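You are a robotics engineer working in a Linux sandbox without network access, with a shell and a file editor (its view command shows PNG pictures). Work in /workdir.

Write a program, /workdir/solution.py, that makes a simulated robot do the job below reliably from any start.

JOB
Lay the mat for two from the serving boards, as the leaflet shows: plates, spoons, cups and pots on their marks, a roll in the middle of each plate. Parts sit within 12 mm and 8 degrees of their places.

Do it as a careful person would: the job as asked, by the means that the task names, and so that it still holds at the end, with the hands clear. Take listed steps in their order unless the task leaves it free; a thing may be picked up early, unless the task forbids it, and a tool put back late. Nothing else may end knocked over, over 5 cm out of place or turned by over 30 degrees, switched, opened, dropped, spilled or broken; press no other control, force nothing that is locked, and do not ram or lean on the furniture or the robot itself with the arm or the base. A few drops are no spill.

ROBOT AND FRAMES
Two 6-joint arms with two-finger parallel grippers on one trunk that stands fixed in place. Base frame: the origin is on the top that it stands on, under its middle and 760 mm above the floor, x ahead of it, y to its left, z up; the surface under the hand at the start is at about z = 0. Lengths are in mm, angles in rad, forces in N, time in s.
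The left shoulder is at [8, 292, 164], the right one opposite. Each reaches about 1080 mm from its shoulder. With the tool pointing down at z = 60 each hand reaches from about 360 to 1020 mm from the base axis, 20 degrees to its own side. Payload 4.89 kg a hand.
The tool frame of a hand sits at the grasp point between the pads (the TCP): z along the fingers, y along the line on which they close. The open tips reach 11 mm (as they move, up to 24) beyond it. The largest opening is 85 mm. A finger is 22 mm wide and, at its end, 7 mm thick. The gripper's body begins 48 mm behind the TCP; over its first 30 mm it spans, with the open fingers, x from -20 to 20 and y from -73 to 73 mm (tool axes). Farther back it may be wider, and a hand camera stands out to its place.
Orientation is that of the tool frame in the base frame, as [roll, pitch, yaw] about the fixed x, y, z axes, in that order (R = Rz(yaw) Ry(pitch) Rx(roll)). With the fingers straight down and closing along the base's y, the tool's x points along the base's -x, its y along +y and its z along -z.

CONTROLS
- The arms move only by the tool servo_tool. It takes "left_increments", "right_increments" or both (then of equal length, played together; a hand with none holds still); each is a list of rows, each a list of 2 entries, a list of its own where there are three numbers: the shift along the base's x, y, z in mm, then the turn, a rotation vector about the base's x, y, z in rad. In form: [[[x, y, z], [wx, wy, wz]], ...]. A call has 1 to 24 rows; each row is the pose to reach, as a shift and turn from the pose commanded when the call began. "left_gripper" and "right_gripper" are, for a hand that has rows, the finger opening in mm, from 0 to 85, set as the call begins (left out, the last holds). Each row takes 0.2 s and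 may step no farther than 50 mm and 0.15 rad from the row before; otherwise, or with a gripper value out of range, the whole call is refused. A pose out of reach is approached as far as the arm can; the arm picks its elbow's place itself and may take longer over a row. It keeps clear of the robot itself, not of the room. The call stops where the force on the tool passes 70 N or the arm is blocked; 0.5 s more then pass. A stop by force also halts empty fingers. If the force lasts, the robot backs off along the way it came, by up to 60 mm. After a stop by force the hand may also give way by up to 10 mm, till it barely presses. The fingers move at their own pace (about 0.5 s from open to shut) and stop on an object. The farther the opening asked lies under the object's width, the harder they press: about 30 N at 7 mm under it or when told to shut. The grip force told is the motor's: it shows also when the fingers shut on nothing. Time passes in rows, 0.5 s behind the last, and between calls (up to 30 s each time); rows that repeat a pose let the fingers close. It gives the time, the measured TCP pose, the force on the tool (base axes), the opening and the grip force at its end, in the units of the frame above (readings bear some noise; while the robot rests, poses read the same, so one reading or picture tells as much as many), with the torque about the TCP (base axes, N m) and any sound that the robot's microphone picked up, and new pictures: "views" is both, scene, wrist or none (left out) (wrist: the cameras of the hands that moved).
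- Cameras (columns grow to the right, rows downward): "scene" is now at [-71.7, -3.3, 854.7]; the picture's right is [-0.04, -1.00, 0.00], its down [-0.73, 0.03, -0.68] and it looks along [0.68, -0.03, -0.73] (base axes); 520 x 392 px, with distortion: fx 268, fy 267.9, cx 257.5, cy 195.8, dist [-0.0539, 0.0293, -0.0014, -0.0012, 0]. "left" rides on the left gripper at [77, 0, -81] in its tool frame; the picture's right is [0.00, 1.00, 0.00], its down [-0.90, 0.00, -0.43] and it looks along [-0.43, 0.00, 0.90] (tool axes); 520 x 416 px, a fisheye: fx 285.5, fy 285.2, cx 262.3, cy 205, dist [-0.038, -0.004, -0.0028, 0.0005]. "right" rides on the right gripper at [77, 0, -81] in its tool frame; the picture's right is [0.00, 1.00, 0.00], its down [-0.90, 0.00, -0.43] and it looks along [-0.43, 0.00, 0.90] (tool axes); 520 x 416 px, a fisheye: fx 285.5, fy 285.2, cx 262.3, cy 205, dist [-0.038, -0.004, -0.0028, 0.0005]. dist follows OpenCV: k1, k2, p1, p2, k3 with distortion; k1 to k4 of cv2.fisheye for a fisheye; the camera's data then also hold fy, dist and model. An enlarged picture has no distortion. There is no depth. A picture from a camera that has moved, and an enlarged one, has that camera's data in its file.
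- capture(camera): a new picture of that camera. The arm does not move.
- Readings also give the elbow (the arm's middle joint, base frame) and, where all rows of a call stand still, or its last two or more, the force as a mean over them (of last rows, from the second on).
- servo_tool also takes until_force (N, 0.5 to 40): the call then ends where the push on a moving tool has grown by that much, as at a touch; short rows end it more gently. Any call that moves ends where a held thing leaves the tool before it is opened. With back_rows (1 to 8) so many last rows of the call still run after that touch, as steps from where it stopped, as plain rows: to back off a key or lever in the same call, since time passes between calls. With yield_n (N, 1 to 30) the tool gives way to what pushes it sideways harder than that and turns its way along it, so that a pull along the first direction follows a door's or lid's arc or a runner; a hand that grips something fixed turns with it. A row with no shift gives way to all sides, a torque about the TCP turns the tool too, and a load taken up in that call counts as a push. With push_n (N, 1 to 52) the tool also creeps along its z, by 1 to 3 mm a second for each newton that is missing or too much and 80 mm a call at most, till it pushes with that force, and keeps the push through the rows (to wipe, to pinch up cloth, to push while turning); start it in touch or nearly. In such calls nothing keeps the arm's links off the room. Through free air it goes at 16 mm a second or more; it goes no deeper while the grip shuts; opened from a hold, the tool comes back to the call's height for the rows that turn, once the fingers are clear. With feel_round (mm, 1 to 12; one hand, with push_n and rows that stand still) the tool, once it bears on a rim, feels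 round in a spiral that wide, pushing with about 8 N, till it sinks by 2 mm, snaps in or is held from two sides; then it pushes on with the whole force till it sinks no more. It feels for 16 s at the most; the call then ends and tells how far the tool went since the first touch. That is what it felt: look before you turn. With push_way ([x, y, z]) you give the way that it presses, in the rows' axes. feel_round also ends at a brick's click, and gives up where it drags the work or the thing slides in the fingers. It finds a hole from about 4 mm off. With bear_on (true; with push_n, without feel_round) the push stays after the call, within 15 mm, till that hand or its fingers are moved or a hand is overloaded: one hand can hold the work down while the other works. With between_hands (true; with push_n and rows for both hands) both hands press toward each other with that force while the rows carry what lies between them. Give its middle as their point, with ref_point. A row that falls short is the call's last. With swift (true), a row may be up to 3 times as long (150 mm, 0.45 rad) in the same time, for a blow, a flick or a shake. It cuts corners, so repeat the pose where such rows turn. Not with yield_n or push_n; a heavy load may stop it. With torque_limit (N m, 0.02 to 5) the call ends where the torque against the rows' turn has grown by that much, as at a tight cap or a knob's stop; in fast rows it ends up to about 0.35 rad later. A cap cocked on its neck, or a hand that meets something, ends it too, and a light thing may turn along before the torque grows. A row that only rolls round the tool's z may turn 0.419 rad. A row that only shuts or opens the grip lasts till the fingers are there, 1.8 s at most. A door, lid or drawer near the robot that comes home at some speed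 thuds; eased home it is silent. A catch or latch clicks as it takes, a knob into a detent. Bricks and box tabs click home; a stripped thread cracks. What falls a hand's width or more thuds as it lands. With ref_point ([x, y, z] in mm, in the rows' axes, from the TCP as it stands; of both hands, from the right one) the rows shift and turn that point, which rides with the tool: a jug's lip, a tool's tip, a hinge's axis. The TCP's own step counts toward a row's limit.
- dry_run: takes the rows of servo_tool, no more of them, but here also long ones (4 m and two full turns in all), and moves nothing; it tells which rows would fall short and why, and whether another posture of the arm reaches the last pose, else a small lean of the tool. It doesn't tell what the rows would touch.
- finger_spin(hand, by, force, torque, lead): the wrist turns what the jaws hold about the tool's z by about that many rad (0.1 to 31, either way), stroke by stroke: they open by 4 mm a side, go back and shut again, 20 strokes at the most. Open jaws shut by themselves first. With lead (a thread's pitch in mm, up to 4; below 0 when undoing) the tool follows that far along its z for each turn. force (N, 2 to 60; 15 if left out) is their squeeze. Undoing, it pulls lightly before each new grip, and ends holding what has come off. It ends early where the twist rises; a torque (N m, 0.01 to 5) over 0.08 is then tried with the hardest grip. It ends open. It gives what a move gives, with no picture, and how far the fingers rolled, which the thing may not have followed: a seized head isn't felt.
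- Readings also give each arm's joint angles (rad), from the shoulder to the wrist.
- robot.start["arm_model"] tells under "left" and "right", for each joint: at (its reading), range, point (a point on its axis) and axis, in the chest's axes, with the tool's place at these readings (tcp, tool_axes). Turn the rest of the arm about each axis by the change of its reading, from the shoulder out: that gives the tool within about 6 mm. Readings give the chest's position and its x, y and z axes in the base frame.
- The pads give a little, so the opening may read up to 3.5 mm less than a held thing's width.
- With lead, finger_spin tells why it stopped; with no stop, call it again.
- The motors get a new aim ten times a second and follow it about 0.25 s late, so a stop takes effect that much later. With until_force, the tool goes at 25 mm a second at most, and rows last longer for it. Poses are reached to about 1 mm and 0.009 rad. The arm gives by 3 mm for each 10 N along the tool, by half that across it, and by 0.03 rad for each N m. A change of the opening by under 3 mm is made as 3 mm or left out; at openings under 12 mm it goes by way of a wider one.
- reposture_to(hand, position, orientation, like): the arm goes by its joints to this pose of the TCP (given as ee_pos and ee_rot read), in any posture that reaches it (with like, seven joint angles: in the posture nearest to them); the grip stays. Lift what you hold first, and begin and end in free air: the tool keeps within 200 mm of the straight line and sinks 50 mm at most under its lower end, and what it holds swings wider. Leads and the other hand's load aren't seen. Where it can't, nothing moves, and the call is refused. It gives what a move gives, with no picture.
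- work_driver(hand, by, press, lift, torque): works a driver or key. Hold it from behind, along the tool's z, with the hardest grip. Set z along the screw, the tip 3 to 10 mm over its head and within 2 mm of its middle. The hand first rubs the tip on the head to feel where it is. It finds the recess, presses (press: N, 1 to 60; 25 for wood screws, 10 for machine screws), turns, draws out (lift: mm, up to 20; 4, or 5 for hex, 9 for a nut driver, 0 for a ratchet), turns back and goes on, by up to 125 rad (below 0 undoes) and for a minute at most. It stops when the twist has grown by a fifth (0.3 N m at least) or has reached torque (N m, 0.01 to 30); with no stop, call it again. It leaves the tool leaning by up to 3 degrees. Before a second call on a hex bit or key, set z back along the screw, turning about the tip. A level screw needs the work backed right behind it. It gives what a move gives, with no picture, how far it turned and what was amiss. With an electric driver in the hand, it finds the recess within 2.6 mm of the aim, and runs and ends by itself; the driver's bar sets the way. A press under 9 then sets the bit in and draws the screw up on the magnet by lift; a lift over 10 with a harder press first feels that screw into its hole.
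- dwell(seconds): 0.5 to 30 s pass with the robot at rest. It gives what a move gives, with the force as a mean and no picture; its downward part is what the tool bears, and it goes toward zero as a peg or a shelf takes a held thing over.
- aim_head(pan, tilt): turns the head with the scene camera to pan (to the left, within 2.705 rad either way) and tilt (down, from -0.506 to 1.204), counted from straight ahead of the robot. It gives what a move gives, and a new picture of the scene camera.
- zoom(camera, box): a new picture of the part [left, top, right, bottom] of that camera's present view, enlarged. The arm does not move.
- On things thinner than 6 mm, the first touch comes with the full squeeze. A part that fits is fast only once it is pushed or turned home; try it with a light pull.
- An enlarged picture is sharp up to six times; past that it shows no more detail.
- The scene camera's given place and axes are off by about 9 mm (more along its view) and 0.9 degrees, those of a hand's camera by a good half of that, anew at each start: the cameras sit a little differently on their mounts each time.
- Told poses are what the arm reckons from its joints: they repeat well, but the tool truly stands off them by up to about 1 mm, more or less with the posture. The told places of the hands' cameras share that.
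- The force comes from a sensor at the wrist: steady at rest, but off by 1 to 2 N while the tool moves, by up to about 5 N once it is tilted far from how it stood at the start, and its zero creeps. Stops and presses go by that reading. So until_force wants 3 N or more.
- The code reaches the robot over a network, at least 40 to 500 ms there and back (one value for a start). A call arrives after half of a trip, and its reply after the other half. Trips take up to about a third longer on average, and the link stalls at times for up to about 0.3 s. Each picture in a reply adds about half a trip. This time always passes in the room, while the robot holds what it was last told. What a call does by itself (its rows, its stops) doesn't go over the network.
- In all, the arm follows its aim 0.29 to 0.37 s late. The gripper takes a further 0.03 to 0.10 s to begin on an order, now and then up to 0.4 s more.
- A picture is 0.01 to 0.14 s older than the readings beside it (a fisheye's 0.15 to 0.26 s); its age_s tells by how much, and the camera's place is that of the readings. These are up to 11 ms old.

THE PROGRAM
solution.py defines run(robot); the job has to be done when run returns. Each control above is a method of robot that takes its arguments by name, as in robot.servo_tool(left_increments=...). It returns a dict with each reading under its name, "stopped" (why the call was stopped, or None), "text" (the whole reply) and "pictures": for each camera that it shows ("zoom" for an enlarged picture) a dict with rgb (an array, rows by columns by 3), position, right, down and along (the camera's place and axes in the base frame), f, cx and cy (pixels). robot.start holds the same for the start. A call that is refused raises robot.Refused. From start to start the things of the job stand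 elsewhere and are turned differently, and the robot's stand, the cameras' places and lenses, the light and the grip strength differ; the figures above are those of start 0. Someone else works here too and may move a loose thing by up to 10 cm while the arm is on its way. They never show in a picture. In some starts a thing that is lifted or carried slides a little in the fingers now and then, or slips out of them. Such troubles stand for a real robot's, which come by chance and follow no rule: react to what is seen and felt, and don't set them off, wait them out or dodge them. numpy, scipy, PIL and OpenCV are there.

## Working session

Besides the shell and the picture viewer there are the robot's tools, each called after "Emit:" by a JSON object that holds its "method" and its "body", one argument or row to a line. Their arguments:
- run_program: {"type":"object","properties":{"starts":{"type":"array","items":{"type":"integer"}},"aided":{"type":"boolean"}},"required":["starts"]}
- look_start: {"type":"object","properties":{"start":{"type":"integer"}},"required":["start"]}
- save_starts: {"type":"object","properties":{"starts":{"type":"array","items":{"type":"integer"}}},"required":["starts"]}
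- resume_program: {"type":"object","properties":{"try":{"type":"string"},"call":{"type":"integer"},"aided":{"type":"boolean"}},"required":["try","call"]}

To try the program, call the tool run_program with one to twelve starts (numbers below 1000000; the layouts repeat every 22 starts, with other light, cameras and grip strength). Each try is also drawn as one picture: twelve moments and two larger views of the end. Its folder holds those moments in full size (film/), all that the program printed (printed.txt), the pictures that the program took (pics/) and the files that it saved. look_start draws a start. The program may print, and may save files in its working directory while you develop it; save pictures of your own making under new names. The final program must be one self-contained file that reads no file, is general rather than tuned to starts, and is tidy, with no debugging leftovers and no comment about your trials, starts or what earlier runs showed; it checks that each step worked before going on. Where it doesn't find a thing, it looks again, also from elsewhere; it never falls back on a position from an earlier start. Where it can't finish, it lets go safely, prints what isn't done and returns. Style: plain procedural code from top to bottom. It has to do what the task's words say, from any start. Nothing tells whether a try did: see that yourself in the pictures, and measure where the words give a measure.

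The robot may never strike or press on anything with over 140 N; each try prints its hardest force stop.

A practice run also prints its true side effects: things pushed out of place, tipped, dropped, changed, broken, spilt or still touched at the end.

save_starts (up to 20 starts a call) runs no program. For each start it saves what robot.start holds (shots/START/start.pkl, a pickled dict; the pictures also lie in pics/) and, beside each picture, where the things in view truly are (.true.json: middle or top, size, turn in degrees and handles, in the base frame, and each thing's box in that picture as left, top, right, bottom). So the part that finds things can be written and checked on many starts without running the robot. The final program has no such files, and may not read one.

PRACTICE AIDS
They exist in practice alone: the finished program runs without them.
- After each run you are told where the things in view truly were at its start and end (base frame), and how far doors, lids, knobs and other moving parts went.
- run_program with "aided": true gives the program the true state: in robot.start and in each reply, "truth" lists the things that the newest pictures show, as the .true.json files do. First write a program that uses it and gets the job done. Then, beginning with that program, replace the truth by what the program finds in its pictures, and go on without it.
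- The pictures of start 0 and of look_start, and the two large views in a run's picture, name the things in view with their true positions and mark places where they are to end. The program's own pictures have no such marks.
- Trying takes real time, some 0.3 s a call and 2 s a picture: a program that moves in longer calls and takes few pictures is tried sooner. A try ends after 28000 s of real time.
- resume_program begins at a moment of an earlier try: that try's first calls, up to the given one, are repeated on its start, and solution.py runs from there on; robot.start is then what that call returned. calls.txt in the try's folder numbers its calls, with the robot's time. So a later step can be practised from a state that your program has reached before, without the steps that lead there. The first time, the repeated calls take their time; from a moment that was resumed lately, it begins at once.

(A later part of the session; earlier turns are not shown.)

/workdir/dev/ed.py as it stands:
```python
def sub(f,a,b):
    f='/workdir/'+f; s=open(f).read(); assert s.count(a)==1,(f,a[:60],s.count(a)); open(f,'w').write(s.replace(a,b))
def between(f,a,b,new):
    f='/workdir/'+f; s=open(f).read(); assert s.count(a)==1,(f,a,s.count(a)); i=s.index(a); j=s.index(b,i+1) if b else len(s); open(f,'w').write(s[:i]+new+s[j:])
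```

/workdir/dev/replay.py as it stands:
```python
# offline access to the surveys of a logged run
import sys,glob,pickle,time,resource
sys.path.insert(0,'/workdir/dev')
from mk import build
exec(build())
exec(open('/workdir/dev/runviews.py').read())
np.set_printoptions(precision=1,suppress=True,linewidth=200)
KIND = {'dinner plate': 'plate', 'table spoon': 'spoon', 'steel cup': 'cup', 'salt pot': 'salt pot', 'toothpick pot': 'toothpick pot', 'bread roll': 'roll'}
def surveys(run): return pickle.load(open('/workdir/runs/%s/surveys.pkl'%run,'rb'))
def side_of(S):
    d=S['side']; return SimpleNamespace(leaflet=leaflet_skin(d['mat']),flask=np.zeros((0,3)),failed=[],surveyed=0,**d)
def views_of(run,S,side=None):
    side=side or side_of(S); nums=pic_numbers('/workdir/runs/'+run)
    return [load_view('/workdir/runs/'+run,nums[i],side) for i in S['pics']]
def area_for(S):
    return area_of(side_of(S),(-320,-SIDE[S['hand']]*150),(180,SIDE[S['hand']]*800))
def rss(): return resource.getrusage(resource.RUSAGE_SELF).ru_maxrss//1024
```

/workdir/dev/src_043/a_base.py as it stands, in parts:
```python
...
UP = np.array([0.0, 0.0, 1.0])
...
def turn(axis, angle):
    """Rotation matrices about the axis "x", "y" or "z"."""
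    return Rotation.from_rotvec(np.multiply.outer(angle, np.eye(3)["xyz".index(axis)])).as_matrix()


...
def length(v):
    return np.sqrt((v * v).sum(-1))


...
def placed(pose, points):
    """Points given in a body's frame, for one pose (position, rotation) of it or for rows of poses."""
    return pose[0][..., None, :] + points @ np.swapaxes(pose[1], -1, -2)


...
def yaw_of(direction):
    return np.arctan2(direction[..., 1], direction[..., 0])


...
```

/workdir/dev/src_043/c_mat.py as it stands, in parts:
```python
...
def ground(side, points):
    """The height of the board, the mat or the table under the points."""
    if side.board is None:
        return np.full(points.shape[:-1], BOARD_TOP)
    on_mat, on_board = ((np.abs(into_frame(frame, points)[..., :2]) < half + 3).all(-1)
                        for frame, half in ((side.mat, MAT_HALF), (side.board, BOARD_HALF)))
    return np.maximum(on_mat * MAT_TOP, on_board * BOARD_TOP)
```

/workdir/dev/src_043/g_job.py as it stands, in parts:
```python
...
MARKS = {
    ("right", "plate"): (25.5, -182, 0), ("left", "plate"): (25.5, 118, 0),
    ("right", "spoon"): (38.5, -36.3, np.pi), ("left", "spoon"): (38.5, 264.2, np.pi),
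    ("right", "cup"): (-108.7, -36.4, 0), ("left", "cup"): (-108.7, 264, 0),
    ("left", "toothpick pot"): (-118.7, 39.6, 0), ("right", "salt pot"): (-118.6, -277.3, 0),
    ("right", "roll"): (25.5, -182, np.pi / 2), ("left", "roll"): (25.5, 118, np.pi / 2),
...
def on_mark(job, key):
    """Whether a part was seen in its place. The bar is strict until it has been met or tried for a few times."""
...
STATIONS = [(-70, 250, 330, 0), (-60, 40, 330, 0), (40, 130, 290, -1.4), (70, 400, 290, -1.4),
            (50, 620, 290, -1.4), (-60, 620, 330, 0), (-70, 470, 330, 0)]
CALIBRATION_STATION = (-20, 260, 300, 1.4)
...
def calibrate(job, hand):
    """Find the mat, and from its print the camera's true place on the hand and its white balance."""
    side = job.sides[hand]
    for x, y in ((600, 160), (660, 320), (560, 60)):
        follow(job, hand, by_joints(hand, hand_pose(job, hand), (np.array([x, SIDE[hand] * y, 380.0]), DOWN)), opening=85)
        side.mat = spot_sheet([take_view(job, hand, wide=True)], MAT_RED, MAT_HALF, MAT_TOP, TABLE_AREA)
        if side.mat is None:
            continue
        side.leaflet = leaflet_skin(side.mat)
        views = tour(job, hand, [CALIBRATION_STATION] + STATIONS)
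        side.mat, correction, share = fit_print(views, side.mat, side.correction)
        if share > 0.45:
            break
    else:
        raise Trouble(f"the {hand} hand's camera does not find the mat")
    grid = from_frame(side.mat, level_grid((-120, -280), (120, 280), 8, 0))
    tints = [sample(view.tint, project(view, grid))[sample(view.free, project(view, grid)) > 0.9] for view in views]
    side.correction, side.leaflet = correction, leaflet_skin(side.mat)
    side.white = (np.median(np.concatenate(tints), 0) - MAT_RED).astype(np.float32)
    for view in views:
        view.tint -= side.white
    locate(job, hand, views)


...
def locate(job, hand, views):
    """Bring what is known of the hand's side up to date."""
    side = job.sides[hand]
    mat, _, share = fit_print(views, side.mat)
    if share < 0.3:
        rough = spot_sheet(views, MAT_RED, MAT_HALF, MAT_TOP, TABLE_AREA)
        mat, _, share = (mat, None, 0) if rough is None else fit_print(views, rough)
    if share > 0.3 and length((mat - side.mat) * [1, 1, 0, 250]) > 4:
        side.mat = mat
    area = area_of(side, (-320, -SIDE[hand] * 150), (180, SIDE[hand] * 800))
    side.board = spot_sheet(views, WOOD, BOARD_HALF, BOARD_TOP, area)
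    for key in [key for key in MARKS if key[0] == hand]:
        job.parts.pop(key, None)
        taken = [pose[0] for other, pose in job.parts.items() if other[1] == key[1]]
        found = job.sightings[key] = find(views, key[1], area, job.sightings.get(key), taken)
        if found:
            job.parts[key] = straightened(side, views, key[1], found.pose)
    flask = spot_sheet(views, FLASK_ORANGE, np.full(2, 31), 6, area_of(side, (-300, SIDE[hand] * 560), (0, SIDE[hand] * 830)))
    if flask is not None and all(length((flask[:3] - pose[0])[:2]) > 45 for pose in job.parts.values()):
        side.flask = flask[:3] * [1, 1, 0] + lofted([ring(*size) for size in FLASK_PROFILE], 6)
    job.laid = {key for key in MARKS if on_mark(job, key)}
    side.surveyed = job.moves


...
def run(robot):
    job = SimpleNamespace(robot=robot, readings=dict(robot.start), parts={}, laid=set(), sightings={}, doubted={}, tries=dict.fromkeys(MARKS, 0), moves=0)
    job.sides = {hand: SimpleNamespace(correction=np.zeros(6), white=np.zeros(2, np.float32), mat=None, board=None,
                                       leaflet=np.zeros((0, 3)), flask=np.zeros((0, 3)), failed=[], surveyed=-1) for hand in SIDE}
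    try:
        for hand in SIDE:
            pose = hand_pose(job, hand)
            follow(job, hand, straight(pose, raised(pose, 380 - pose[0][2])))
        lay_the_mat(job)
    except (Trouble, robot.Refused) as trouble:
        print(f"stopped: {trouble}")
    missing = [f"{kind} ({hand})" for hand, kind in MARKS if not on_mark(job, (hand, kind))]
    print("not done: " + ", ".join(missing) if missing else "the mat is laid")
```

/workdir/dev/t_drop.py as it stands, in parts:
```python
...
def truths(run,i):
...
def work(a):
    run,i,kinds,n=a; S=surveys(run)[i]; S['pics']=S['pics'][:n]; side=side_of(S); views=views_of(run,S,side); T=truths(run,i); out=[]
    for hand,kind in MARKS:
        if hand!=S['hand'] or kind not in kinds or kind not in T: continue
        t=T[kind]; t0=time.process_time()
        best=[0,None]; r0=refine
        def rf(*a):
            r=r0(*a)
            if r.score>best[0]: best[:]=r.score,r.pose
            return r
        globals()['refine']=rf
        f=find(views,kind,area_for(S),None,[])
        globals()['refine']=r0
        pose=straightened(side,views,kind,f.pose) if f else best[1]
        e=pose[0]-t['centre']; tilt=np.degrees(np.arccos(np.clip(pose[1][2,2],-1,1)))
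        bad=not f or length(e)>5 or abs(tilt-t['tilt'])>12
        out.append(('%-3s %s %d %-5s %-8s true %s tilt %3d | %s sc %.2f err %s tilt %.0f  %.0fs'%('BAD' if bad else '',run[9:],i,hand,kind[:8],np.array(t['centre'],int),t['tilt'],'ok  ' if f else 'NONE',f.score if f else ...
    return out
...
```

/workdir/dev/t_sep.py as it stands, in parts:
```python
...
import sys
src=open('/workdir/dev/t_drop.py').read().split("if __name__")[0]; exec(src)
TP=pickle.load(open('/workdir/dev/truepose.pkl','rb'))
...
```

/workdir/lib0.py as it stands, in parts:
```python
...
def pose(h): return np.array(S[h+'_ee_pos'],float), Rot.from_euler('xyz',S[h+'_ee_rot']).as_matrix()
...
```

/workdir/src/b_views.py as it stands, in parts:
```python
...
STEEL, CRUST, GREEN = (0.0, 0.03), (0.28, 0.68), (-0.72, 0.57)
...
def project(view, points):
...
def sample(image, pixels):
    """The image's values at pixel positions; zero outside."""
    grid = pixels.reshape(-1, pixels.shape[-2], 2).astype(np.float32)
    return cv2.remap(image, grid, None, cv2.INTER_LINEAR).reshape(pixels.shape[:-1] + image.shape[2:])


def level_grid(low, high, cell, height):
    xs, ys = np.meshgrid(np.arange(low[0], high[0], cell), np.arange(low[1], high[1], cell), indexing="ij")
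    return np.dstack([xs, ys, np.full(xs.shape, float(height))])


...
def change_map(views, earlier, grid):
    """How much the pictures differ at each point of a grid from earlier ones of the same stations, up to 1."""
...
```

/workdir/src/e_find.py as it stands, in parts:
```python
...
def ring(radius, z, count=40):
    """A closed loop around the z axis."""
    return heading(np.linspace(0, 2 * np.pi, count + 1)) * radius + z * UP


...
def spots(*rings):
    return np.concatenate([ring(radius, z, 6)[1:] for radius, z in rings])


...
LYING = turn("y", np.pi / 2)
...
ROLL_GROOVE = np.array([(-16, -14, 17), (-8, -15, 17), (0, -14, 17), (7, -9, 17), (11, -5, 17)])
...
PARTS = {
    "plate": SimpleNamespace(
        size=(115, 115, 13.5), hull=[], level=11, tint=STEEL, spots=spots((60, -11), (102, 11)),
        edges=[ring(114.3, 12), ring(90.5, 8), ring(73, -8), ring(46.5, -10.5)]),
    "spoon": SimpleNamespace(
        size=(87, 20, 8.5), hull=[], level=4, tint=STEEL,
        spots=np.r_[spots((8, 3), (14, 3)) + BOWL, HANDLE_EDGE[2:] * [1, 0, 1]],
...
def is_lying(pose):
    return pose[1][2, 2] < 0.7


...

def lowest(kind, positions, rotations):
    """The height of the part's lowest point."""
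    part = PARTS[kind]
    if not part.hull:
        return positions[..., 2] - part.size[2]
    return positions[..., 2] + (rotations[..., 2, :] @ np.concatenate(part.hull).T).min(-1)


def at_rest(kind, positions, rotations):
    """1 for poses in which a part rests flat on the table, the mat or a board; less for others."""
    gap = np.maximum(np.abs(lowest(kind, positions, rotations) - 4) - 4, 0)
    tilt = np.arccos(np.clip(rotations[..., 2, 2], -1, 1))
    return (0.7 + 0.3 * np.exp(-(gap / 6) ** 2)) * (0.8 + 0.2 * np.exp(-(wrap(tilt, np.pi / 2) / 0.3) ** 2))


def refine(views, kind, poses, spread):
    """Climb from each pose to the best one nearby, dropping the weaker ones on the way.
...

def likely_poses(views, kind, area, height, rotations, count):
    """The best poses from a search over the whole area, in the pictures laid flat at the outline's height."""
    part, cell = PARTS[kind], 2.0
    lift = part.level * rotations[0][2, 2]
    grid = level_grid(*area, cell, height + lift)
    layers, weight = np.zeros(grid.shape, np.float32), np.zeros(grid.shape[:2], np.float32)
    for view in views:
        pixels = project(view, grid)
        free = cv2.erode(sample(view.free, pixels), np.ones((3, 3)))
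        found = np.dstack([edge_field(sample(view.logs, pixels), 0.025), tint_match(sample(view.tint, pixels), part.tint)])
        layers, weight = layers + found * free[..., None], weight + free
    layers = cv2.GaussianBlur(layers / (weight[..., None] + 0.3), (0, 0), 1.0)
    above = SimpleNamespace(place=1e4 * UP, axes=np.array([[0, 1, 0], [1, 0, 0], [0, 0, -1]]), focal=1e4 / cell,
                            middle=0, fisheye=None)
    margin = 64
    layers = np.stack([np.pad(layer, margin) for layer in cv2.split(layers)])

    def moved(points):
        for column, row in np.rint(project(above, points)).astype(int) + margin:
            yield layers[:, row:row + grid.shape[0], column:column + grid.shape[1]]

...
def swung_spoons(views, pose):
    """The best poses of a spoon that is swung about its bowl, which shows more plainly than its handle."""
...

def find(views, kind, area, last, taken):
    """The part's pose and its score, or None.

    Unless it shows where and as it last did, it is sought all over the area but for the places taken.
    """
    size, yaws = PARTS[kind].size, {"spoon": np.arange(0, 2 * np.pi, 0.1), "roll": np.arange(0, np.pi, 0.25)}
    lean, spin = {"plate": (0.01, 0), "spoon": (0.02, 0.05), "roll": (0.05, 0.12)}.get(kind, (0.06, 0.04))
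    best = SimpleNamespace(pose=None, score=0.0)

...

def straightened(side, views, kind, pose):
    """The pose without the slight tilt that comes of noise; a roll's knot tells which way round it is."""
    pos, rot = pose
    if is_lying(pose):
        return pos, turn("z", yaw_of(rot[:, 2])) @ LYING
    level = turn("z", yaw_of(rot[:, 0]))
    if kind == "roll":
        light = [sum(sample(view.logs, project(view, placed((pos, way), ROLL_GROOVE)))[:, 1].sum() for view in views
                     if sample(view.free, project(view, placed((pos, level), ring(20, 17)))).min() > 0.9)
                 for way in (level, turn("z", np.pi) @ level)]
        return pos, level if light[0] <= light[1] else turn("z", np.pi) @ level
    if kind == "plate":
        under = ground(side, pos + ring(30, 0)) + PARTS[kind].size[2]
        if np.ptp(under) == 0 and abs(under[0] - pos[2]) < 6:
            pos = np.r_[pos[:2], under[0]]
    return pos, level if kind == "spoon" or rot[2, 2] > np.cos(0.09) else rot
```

View /workdir/v/chg.png

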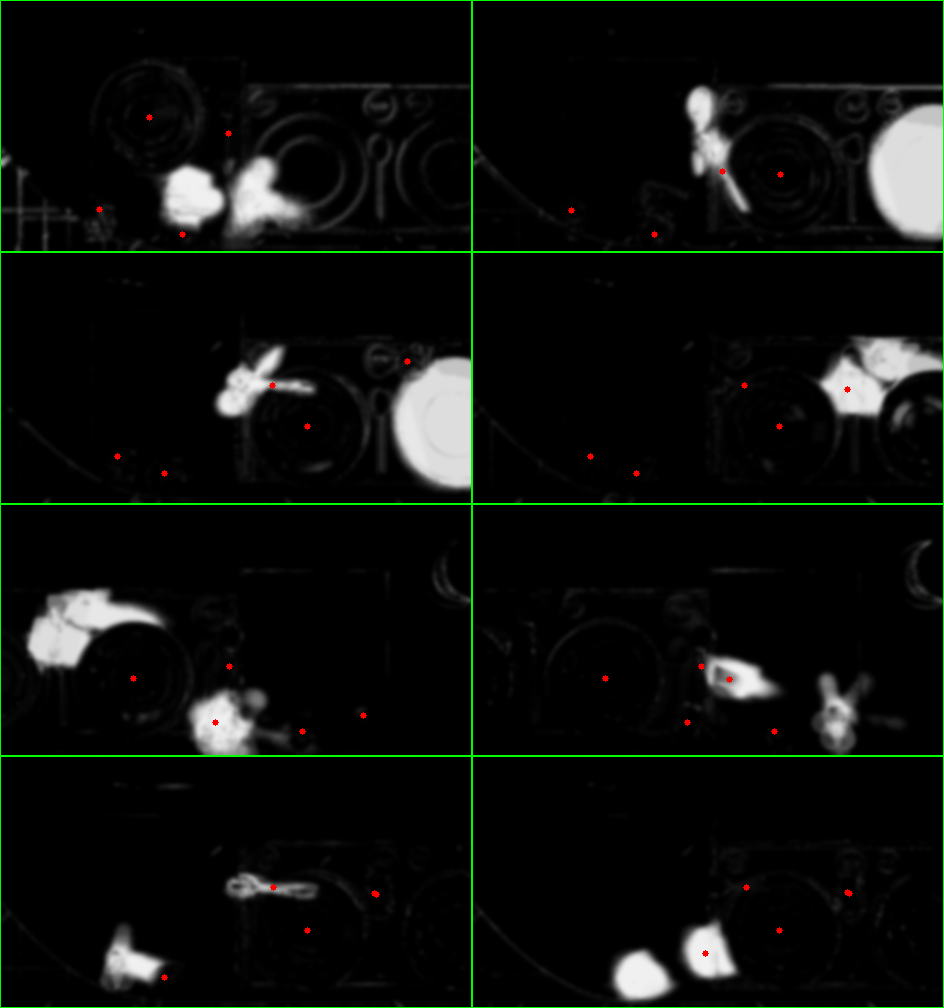

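```bash
cd /workdir; python - <<'E'
import sys; sys.path.insert(0,'dev')
from ed import *
f='src/e_find.py'
sub(f,'''def likely_poses(views, kind, area, height, rotations, count):
    """The best poses from a search over the whole area, in the pictures laid flat at the outline's height."""''',
'''def likely_poses(views, kind, area, height, rotations, count, earlier=()):
    """The best poses from a search over the whole area, in the pictures laid flat at the outline's height.

    With earlier views, places that have changed since come first.
    """''')
sub(f,'''    above = SimpleNamespace(place=1e4''','''    if earlier:
        layers[..., 2] *= change_map(views, earlier, grid)
    above = SimpleNamespace(place=1e4''')
between(f,'def find(','def straightened','''def fallen_poses(views, kind, area, earlier):
    """Likely poses of a part that has fallen: it may lie on its side or on its back, or lean on something."""
    size = PARTS[kind].size
    rotations = turn("z", np.arange(0, 2 * np.pi, min(6 / size[1] if kind == "roll" else 6 / max(size), 1)))
    rotations = {"plate": rotations[:1], "spoon": rotations, "roll": rotations}.get(kind, rotations @ LYING)
    poses = likely_poses(views, kind, area, min(size) + 7, rotations, 12 if earlier else 30)
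    if earlier:
        poses += likely_poses(views, kind, area, min(size) + 7, rotations, 16, earlier)
    return [(pos + (8 if lean else -3) * UP, rot @ turn("x", flip) @ turn("y", lean * 19 / max(size)))
            for (pos, rot), flip, lean in product(poses, (0,) if kind == "plate" else (0, np.pi), (0, -1, 1))]


def find(views, kind, area, last, taken, earlier):
    """The part's pose and its score, or None.

    Unless it shows where and as it last did, it is sought all over the area but for the places taken;
    on a second look or a poor match also as a fallen thing.
    """
    size, yaws = PARTS[kind].size, {"spoon": np.arange(0, 2 * np.pi, 0.1), "roll": np.arange(0, np.pi, 0.25)}
    lean, spin = {"plate": (0.01, 0), "spoon": (0.02, 0.05), "roll": (0.05, 0.12)}.get(kind, (0.06, 0.04))
    best = SimpleNamespace(pose=None, score=0.0)

    def attempt(poses, spread, lean=lean, spin=spin):
        poses = [pose for pose in poses if all(length((pose[0] - other)[:2]) > 28 for other in taken)]
        if poses:
            found = refine(views, kind, poses, (spread, spread, 3, lean, lean, spin))
            score = found.score * (1 if found.pose[1][2, 2] > 0.7 else 0.85)
            if score > best.score and all(length((found.pose[0] - other)[:2]) > 28 for other in taken):
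                best.pose, best.score = found.pose, score

    if last:
        attempt([last.pose], 2)
        if best.score > max(0.22, 0.8 * last.score) and length(best.pose[0] - last.pose[0]) < 4:
            return best
    attempt(likely_poses(views, kind, area, size[2] + 6, turn("z", yaws.get(kind, np.zeros(1))), 24), 3)
    if best.pose and kind == "spoon":
        attempt(swung_spoons(views, best.pose), 1.5, spin=0.015)
    if best.score < 0.25 or len(views) > 10:
        attempt(fallen_poses(views, kind, area, earlier), 4, 5 / max(size), 3 / max(size))
    if best.pose:
        attempt([(best.pose[0] + shift, best.pose[1]) for shift in ring(5, 0, 4)], 2, lean=0.05)
    return best if best.score > 0.16 else None


''')
between(f,'def straightened',None,'''def straightened(side, views, kind, pose):
    """The pose without the slight tilt that comes of noise; a roll's knot tells which way round it is."""
    pos, rot = pose
    tilt = np.arccos(np.clip(rot[2, 2], -1, 1))
    if kind not in ("spoon", "roll") and is_lying(pose):
        return pos, turn("z", yaw_of(rot[:, 2])) @ turn("y", tilt if abs(tilt - np.pi / 2) > 0.2 else np.pi / 2)
    if tilt < (0.25 if kind == "roll" else 0.12 if kind == "spoon" else 0.09):
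        rot = turn("z", yaw_of(rot[:, 0]))
    if kind == "roll":
        light = [sum(sample(view.logs, project(view, placed((pos, way), ROLL_GROOVE)))[:, 1].sum() for view in views
                     if sample(view.free, project(view, placed((pos, rot), ring(20, 17)))).min() > 0.9)
                 for way in (rot, rot @ turn("z", np.pi))]
        return pos, rot if light[0] <= light[1] else rot @ turn("z", np.pi)
    if kind == "plate":
        under = ground(side, pos + ring(30, 0)) + PARTS[kind].size[2]
        if np.ptp(under) == 0 and abs(under[0] - pos[2]) < 6:
            pos = np.r_[pos[:2], under[0]]
    return pos, rot
''')
between(f,'def lowest','def at_rest','''def lowest(kind, positions, rotations):
    """The height of the part's lowest point."""
    part = PARTS[kind]
    return positions[..., 2] + (rotations[..., 2, :] @ np.concatenate(part.hull or part.edges + [part.foot]).T).min(-1)


''')
sub(f,"spots=spots((60, -11), (102, 11)),","spots=spots((60, -11), (102, 11)), foot=ring(70, -13.5),")
sub(f,"size=(87, 20, 8.5), hull=[], level=4, tint=STEEL,","size=(87, 20, 8.5), hull=[], level=4, tint=STEEL, foot=np.array([(60, 0, -8.5), (-85, 0, -8.5)]),")
g='src/g_job.py'
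sub(g,'''        taken = [pose[0] for other, pose in job.parts.items() if other[1] == key[1]]
        found = job.sightings[key] = find(views, key[1], area, job.sightings.get(key), taken)
''','''        taken = [pose[0] for (_, kind), pose in job.parts.items() if kind == key[1] or PARTS[kind].hull and PARTS[key[1]].hull]
        found = job.sightings[key] = find(views, key[1], area, job.sightings.get(key), taken, side.earlier)
''')
sub(g,'''    job.laid = {key for key in MARKS if on_mark(job, key)}
''','''    if all(key in job.parts for key in MARKS if key[0] == hand):
        side.earlier = views[:len(STATIONS)]
    job.laid = {key for key in MARKS if on_mark(job, key)}
''')
sub(g,"[CALIBRATION_STATION] + STATIONS","STATIONS + [CALIBRATION_STATION]")
sub(g,"failed=[], surveyed=-1)","failed=[], earlier=[], surveyed=-1)")
s=open('dev/t_drop.py').read()
s=s.replace("f=find(views,kind,area_for(S),None,[])","""taken=[np.array(x['centre']) for x in S['truth'] if x['name'] in KIND and length(np.array(x['centre'])-t['centre'])>12 and (KIND[x['name']]==kind or PARTS[kind].hull and PARTS[KIND[x['name']]].hull)]
        f=find(views,kind,area_for(S),None,taken,earlier)""")
s=s.replace("T=truths(run,i); out=[]","T=truths(run,i); out=[]\n    E=dict(surveys(run)[S['hand']=='left']); E['pics']=E['pics'][1:8]; earlier=views_of(run,E,side)")
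open('dev/t_drop.py','w').write(s)
E
(Q=1 OMP_NUM_THREADS=1 timeout 1500 python dev/t_drop.py > /tmp/t_drop.txt 2>&1 &); sleep 560; cat /tmp/t_drop.txt
```

```text
BAD 6 3 left  cup      true [756 300  32] tilt  86 | NONE sc 0.15 err [-193.9  416.8   11. ] tilt 7  7s
BAD 10 4 left  cup      true [608 263  30] tilt  94 | NONE sc 0.18 err [-31.8  20.4   0.1] tilt 95  7s
BAD 11 3 left  cup      true [780 128  40] tilt  58 | ok   sc 0.17 err [ -57.1 -421.4    5.5] tilt 16  8s
BAD 12 5 right cup      true [ 645 -116   29] tilt  86 | NONE sc 0.12 err [134.4 168.1  15.7] tilt 5  6s
BAD 12 6 left  cup      true [919 162  28] tilt  91 | NONE sc 0.14 err [-345.5   37.7    0.4] tilt 91  7s
BAD 7 3 left  cup      true [596 198  27] tilt  90 | ok   sc 0.18 err [ 173.5 -332.1   13. ] tilt 15  8s
BAD 8 3 left  cup      true [865 157  29] tilt  85 | NONE sc 0.13 err [-333.5  101.4    6.5] tilt 92  6s
BAD 9 3 left  cup      true [562 248  25] tilt  85 | ok   sc 0.16 err [ 11.7 -45.5   3.1] tilt 90  7s
BAD 11 2 right roll     true [ 820 -397   47] tilt  24 | ok   sc 0.30 err [-0.3  1.  -0.6] tilt 37  7s
BAD 11 3 left  roll     true [829  76  51] tilt   7 | ok   sc 0.21 err [ 1.9 -0.  -7.2] tilt 177  7s
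BAD 12 5 right roll     true [ 800 -197   25] tilt 171 | ok   sc 0.30 err [-0.9 -0.5  4.5] tilt 0  7s
BAD 13 4 left  roll     true [880 213  23] tilt 171 | ok   sc 0.26 err [-1.8  0.7  5.1] tilt 0  8s
BAD 14 3 right roll     true [ 809 -288   33] tilt 141 | ok   sc 0.20 err [-1.4 -0.1  3.6] tilt 27  8s
BAD 14 4 left  roll     true [898 301  25] tilt  13 | ok   sc 0.42 err [-1.1 -0.3 -0.4] tilt 0  7s
BAD 9 2 right roll     true [ 748 -238   25] tilt 171 | ok   sc 0.28 err [-1.9 -0.6  4.2] tilt 0  6s
BAD 11 3 left  spoon    true [712 156  14] tilt 175 | NONE sc 0.13 err [210.9 143.2  -7.7] tilt 171  15s
BAD 8 3 left  spoon    true [790 133  13] tilt  18 | NONE sc 0.14 err [128.3 -94.1   2.4] tilt 171  15s
BAD 6 3 left  toothpic true [387 226  18] tilt  90 | NONE sc 0.03 err [495.8 316.5  -1.9] tilt 89  6s
BAD 7 3 left  toothpic true [863 401  26] tilt  90 | NONE sc 0.17 err [-2.1 -0.7 -0.3] tilt 90  7s
BAD 9 3 left  toothpic true [804 114  24] tilt  90 | NONE sc 0.17 err [-1.8  1.2  1.6] tilt 90  7s
20 bad of 72
```

```bash
cd /workdir; python - <<'E'
import sys; sys.path.insert(0,'dev')
from ed import *
f='src/e_find.py'
between(f,'def fallen_poses(','def straightened','''def fallen_poses(views, kind, area, count, earlier=()):
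    """Likely poses of a part that has fallen: it may lie on its side or on its back, or lean on something."""
    size = PARTS[kind].size
    rotations = turn("z", np.arange(0, 2 * np.pi, 6 / max(size)))
    rotations = {"plate": rotations[:1], "spoon": rotations, "roll": rotations}.get(kind, rotations @ LYING)
    poses = likely_poses(views, kind, area, min(size) + 5, rotations, count, earlier)
    flips = (0,) if kind in ("plate", "roll") else (0, np.pi)
    return [(pos + 11 * abs(lean) * UP, rot @ turn("x", flip) @ turn("y", lean * 19 / max(size)))
            for (pos, rot), flip, lean in product(poses, flips, (0, -1, 1) if earlier else (0,))]


def find(views, kind, area, last, taken, earlier):
    """The part's pose and its score, or None.

    Unless it shows where and as it last did, it is sought all over the area but for the places taken;
    on a second look or a poor match also as a fallen thing, first where the scene has changed.
    """
    size, yaws = PARTS[kind].size, {"spoon": np.arange(0, 2 * np.pi, 0.1), "roll": np.arange(0, np.pi, 0.25)}
    lean, spin = {"plate": (0.01, 0), "spoon": (0.02, 0.05), "roll": (0.05, 0.12)}.get(kind, (0.06, 0.04))
    best = SimpleNamespace(pose=None, score=0.0, trust=1.0)

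    def attempt(poses, spread, lean=lean, spin=spin, trust=1.0):
        poses = [pose for pose in poses if all(length((pose[0] - other)[:2]) > 28 for other in taken)]
        if poses:
            found = refine(views, kind, poses, (spread, spread, 3, lean, lean, spin))
            if found.score * trust > best.score and all(length((found.pose[0] - other)[:2]) > 28 for other in taken):
                best.pose, best.score, best.trust = found.pose, found.score * trust, trust

    if last:
        attempt([last.pose], 2)
        if best.score > max(0.22, 0.8 * last.score) and length(best.pose[0] - last.pose[0]) < 4:
            return best
    attempt(likely_poses(views, kind, area, size[2] + 6, turn("z", yaws.get(kind, np.zeros(1))), 24), 3)
    if best.pose and kind == "spoon":
        attempt(swung_spoons(views, best.pose), 1.5, spin=0.015)
    if earlier and (best.score < 0.25 or len(views) > 10):
        attempt(fallen_poses(views, kind, area, 20, earlier), 4, 4 / max(size), 3 / max(size))
    if best.score < 0.25:
        attempt(fallen_poses(views, kind, area, 50), 6, 2 / max(size), 2 / max(size), trust=0.8)
    if best.pose:
        attempt([(best.pose[0] + shift, best.pose[1]) for shift in ring(5, 0, 4)], 2, lean=0.05, trust=best.trust)
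    return best if best.score > 0.165 else None


''')
s=open('dev/t_drop.py').read()
s=s.replace("        best=[0,None]; r0=refine","""        old=E['parts'].get((hand,kind),(np.zeros(3),))[0]
        globals()['change_map']=lambda v,e,g: np.float32(0.03+0.9*((length((g-t['centre'])[...,:2])<(90 if kind=='spoon' else 48))|(length((g-old)[...,:2])<55)))
        best=[0,None]; r0=refine""")
open('dev/t_drop.py','w').write(s)
E
cat > dev/t_knot.py <<'E'
import sys
src=open('/workdir/dev/t_drop.py').read().split("if __name__")[0]; exec(src)
TP=pickle.load(open('/workdir/dev/truepose.pkl','rb'))
def work2(k):
    run,i,kind=k; S=surveys(run)[i]; S['pics']=S['pics'][:7]; views=views_of(run,S); tp=TP[k]
    top=tp[0]+level_grid((-19,-19),(20,20),1.5,15).reshape(-1,3); top=top[length((top-tp[0])[:,:2])<19]
    out=[]
    for v in views:
        px=project(v,top)
        if sample(v.free,px).min()>0.9:
            d=cv2.morphologyEx(v.logs[...,1].copy(),cv2.MORPH_BLACKHAT,np.ones((11,11)))
            out.append(np.percentile(sample(d,px),97))
    return '%s %d tilt %.0f %s'%(run[9:],i,np.degrees(np.arccos(tp[1][2,2])),(100*np.sort(out)).astype(int))
if __name__=='__main__':
    with Pool(2) as p: print('\n'.join(p.map(work2,[k for k in TP if k[2]=='roll'],1)))
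E
OMP_NUM_THREADS=1 python dev/t_knot.py; Q=1 OMP_NUM_THREADS=1 timeout 500 python dev/t_drop.py
```

```text
6 2 tilt 3 [30 41 53 60]
6 3 tilt 3 [51 62 63 64]
10 3 tilt 3 [32 37 43 50]
10 4 tilt 4 [41 41 49]
11 2 tilt 34 [42 43 55 56 59]
11 3 tilt 7 [62 66 68]
12 5 tilt 177 [2 2 2 6]
12 6 tilt 2 [41 47 51 68]
13 3 tilt 4 [31 31 45 67 70]
13 4 tilt 175 [2 3 6 7]
14 3 tilt 137 [2 2 2 2 6]
14 4 tilt 6 [44 45 71]
7 2 tilt 4 [36 36 61]
7 3 tilt 5 [42 46 49 52 54]
8 2 tilt 4 [39 41 41 42 47]
8 3 tilt 2 [39 46 56]
9 2 tilt 178 [1 1 1 3]
9 3 tilt 3 [45 63 63 65]
BAD 14 4 left  cup      true [629 233  29] tilt  86 | ok   sc 0.20 err [-0.4  3.1  5.2] tilt 90  10s
BAD 11 2 right roll     true [ 820 -397   47] tilt  24 | ok   sc 0.29 err [ 0.2  2.3 -0.4] tilt 39  5s
BAD 11 3 left  roll     true [829  76  51] tilt   7 | ok   sc 0.19 err [ 1.4  1.  -4.4] tilt 38  8s
BAD 12 5 right roll     true [ 800 -197   25] tilt 171 | ok   sc 0.30 err [-0.8 -0.5  4.5] tilt 0  5s
BAD 13 4 left  roll     true [880 213  23] tilt 171 | ok   sc 0.26 err [-1.8  0.8  5.1] tilt 0  5s
BAD 14 3 right roll     true [ 809 -288   33] tilt 141 | ok   sc 0.20 err [-1.4 -0.   3.7] tilt 27  8s
BAD 14 4 left  roll     true [898 301  25] tilt  13 | ok   sc 0.42 err [-1.1 -0.3 -0.4] tilt 0  5s
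BAD 9 2 right roll     true [ 748 -238   25] tilt 171 | ok   sc 0.29 err [-1.9 -0.6  4.3] tilt 0  5s
BAD 8 3 left  spoon    true [790 133  13] tilt  18 | NONE sc 0.14 err [134.7 -96.1  -5.6] tilt 176  18s
BAD 6 3 left  toothpic true [387 226  18] tilt  90 | NONE sc 0.03 err [495.8 316.5  -1.9] tilt 89  8s
10 bad of 72
```

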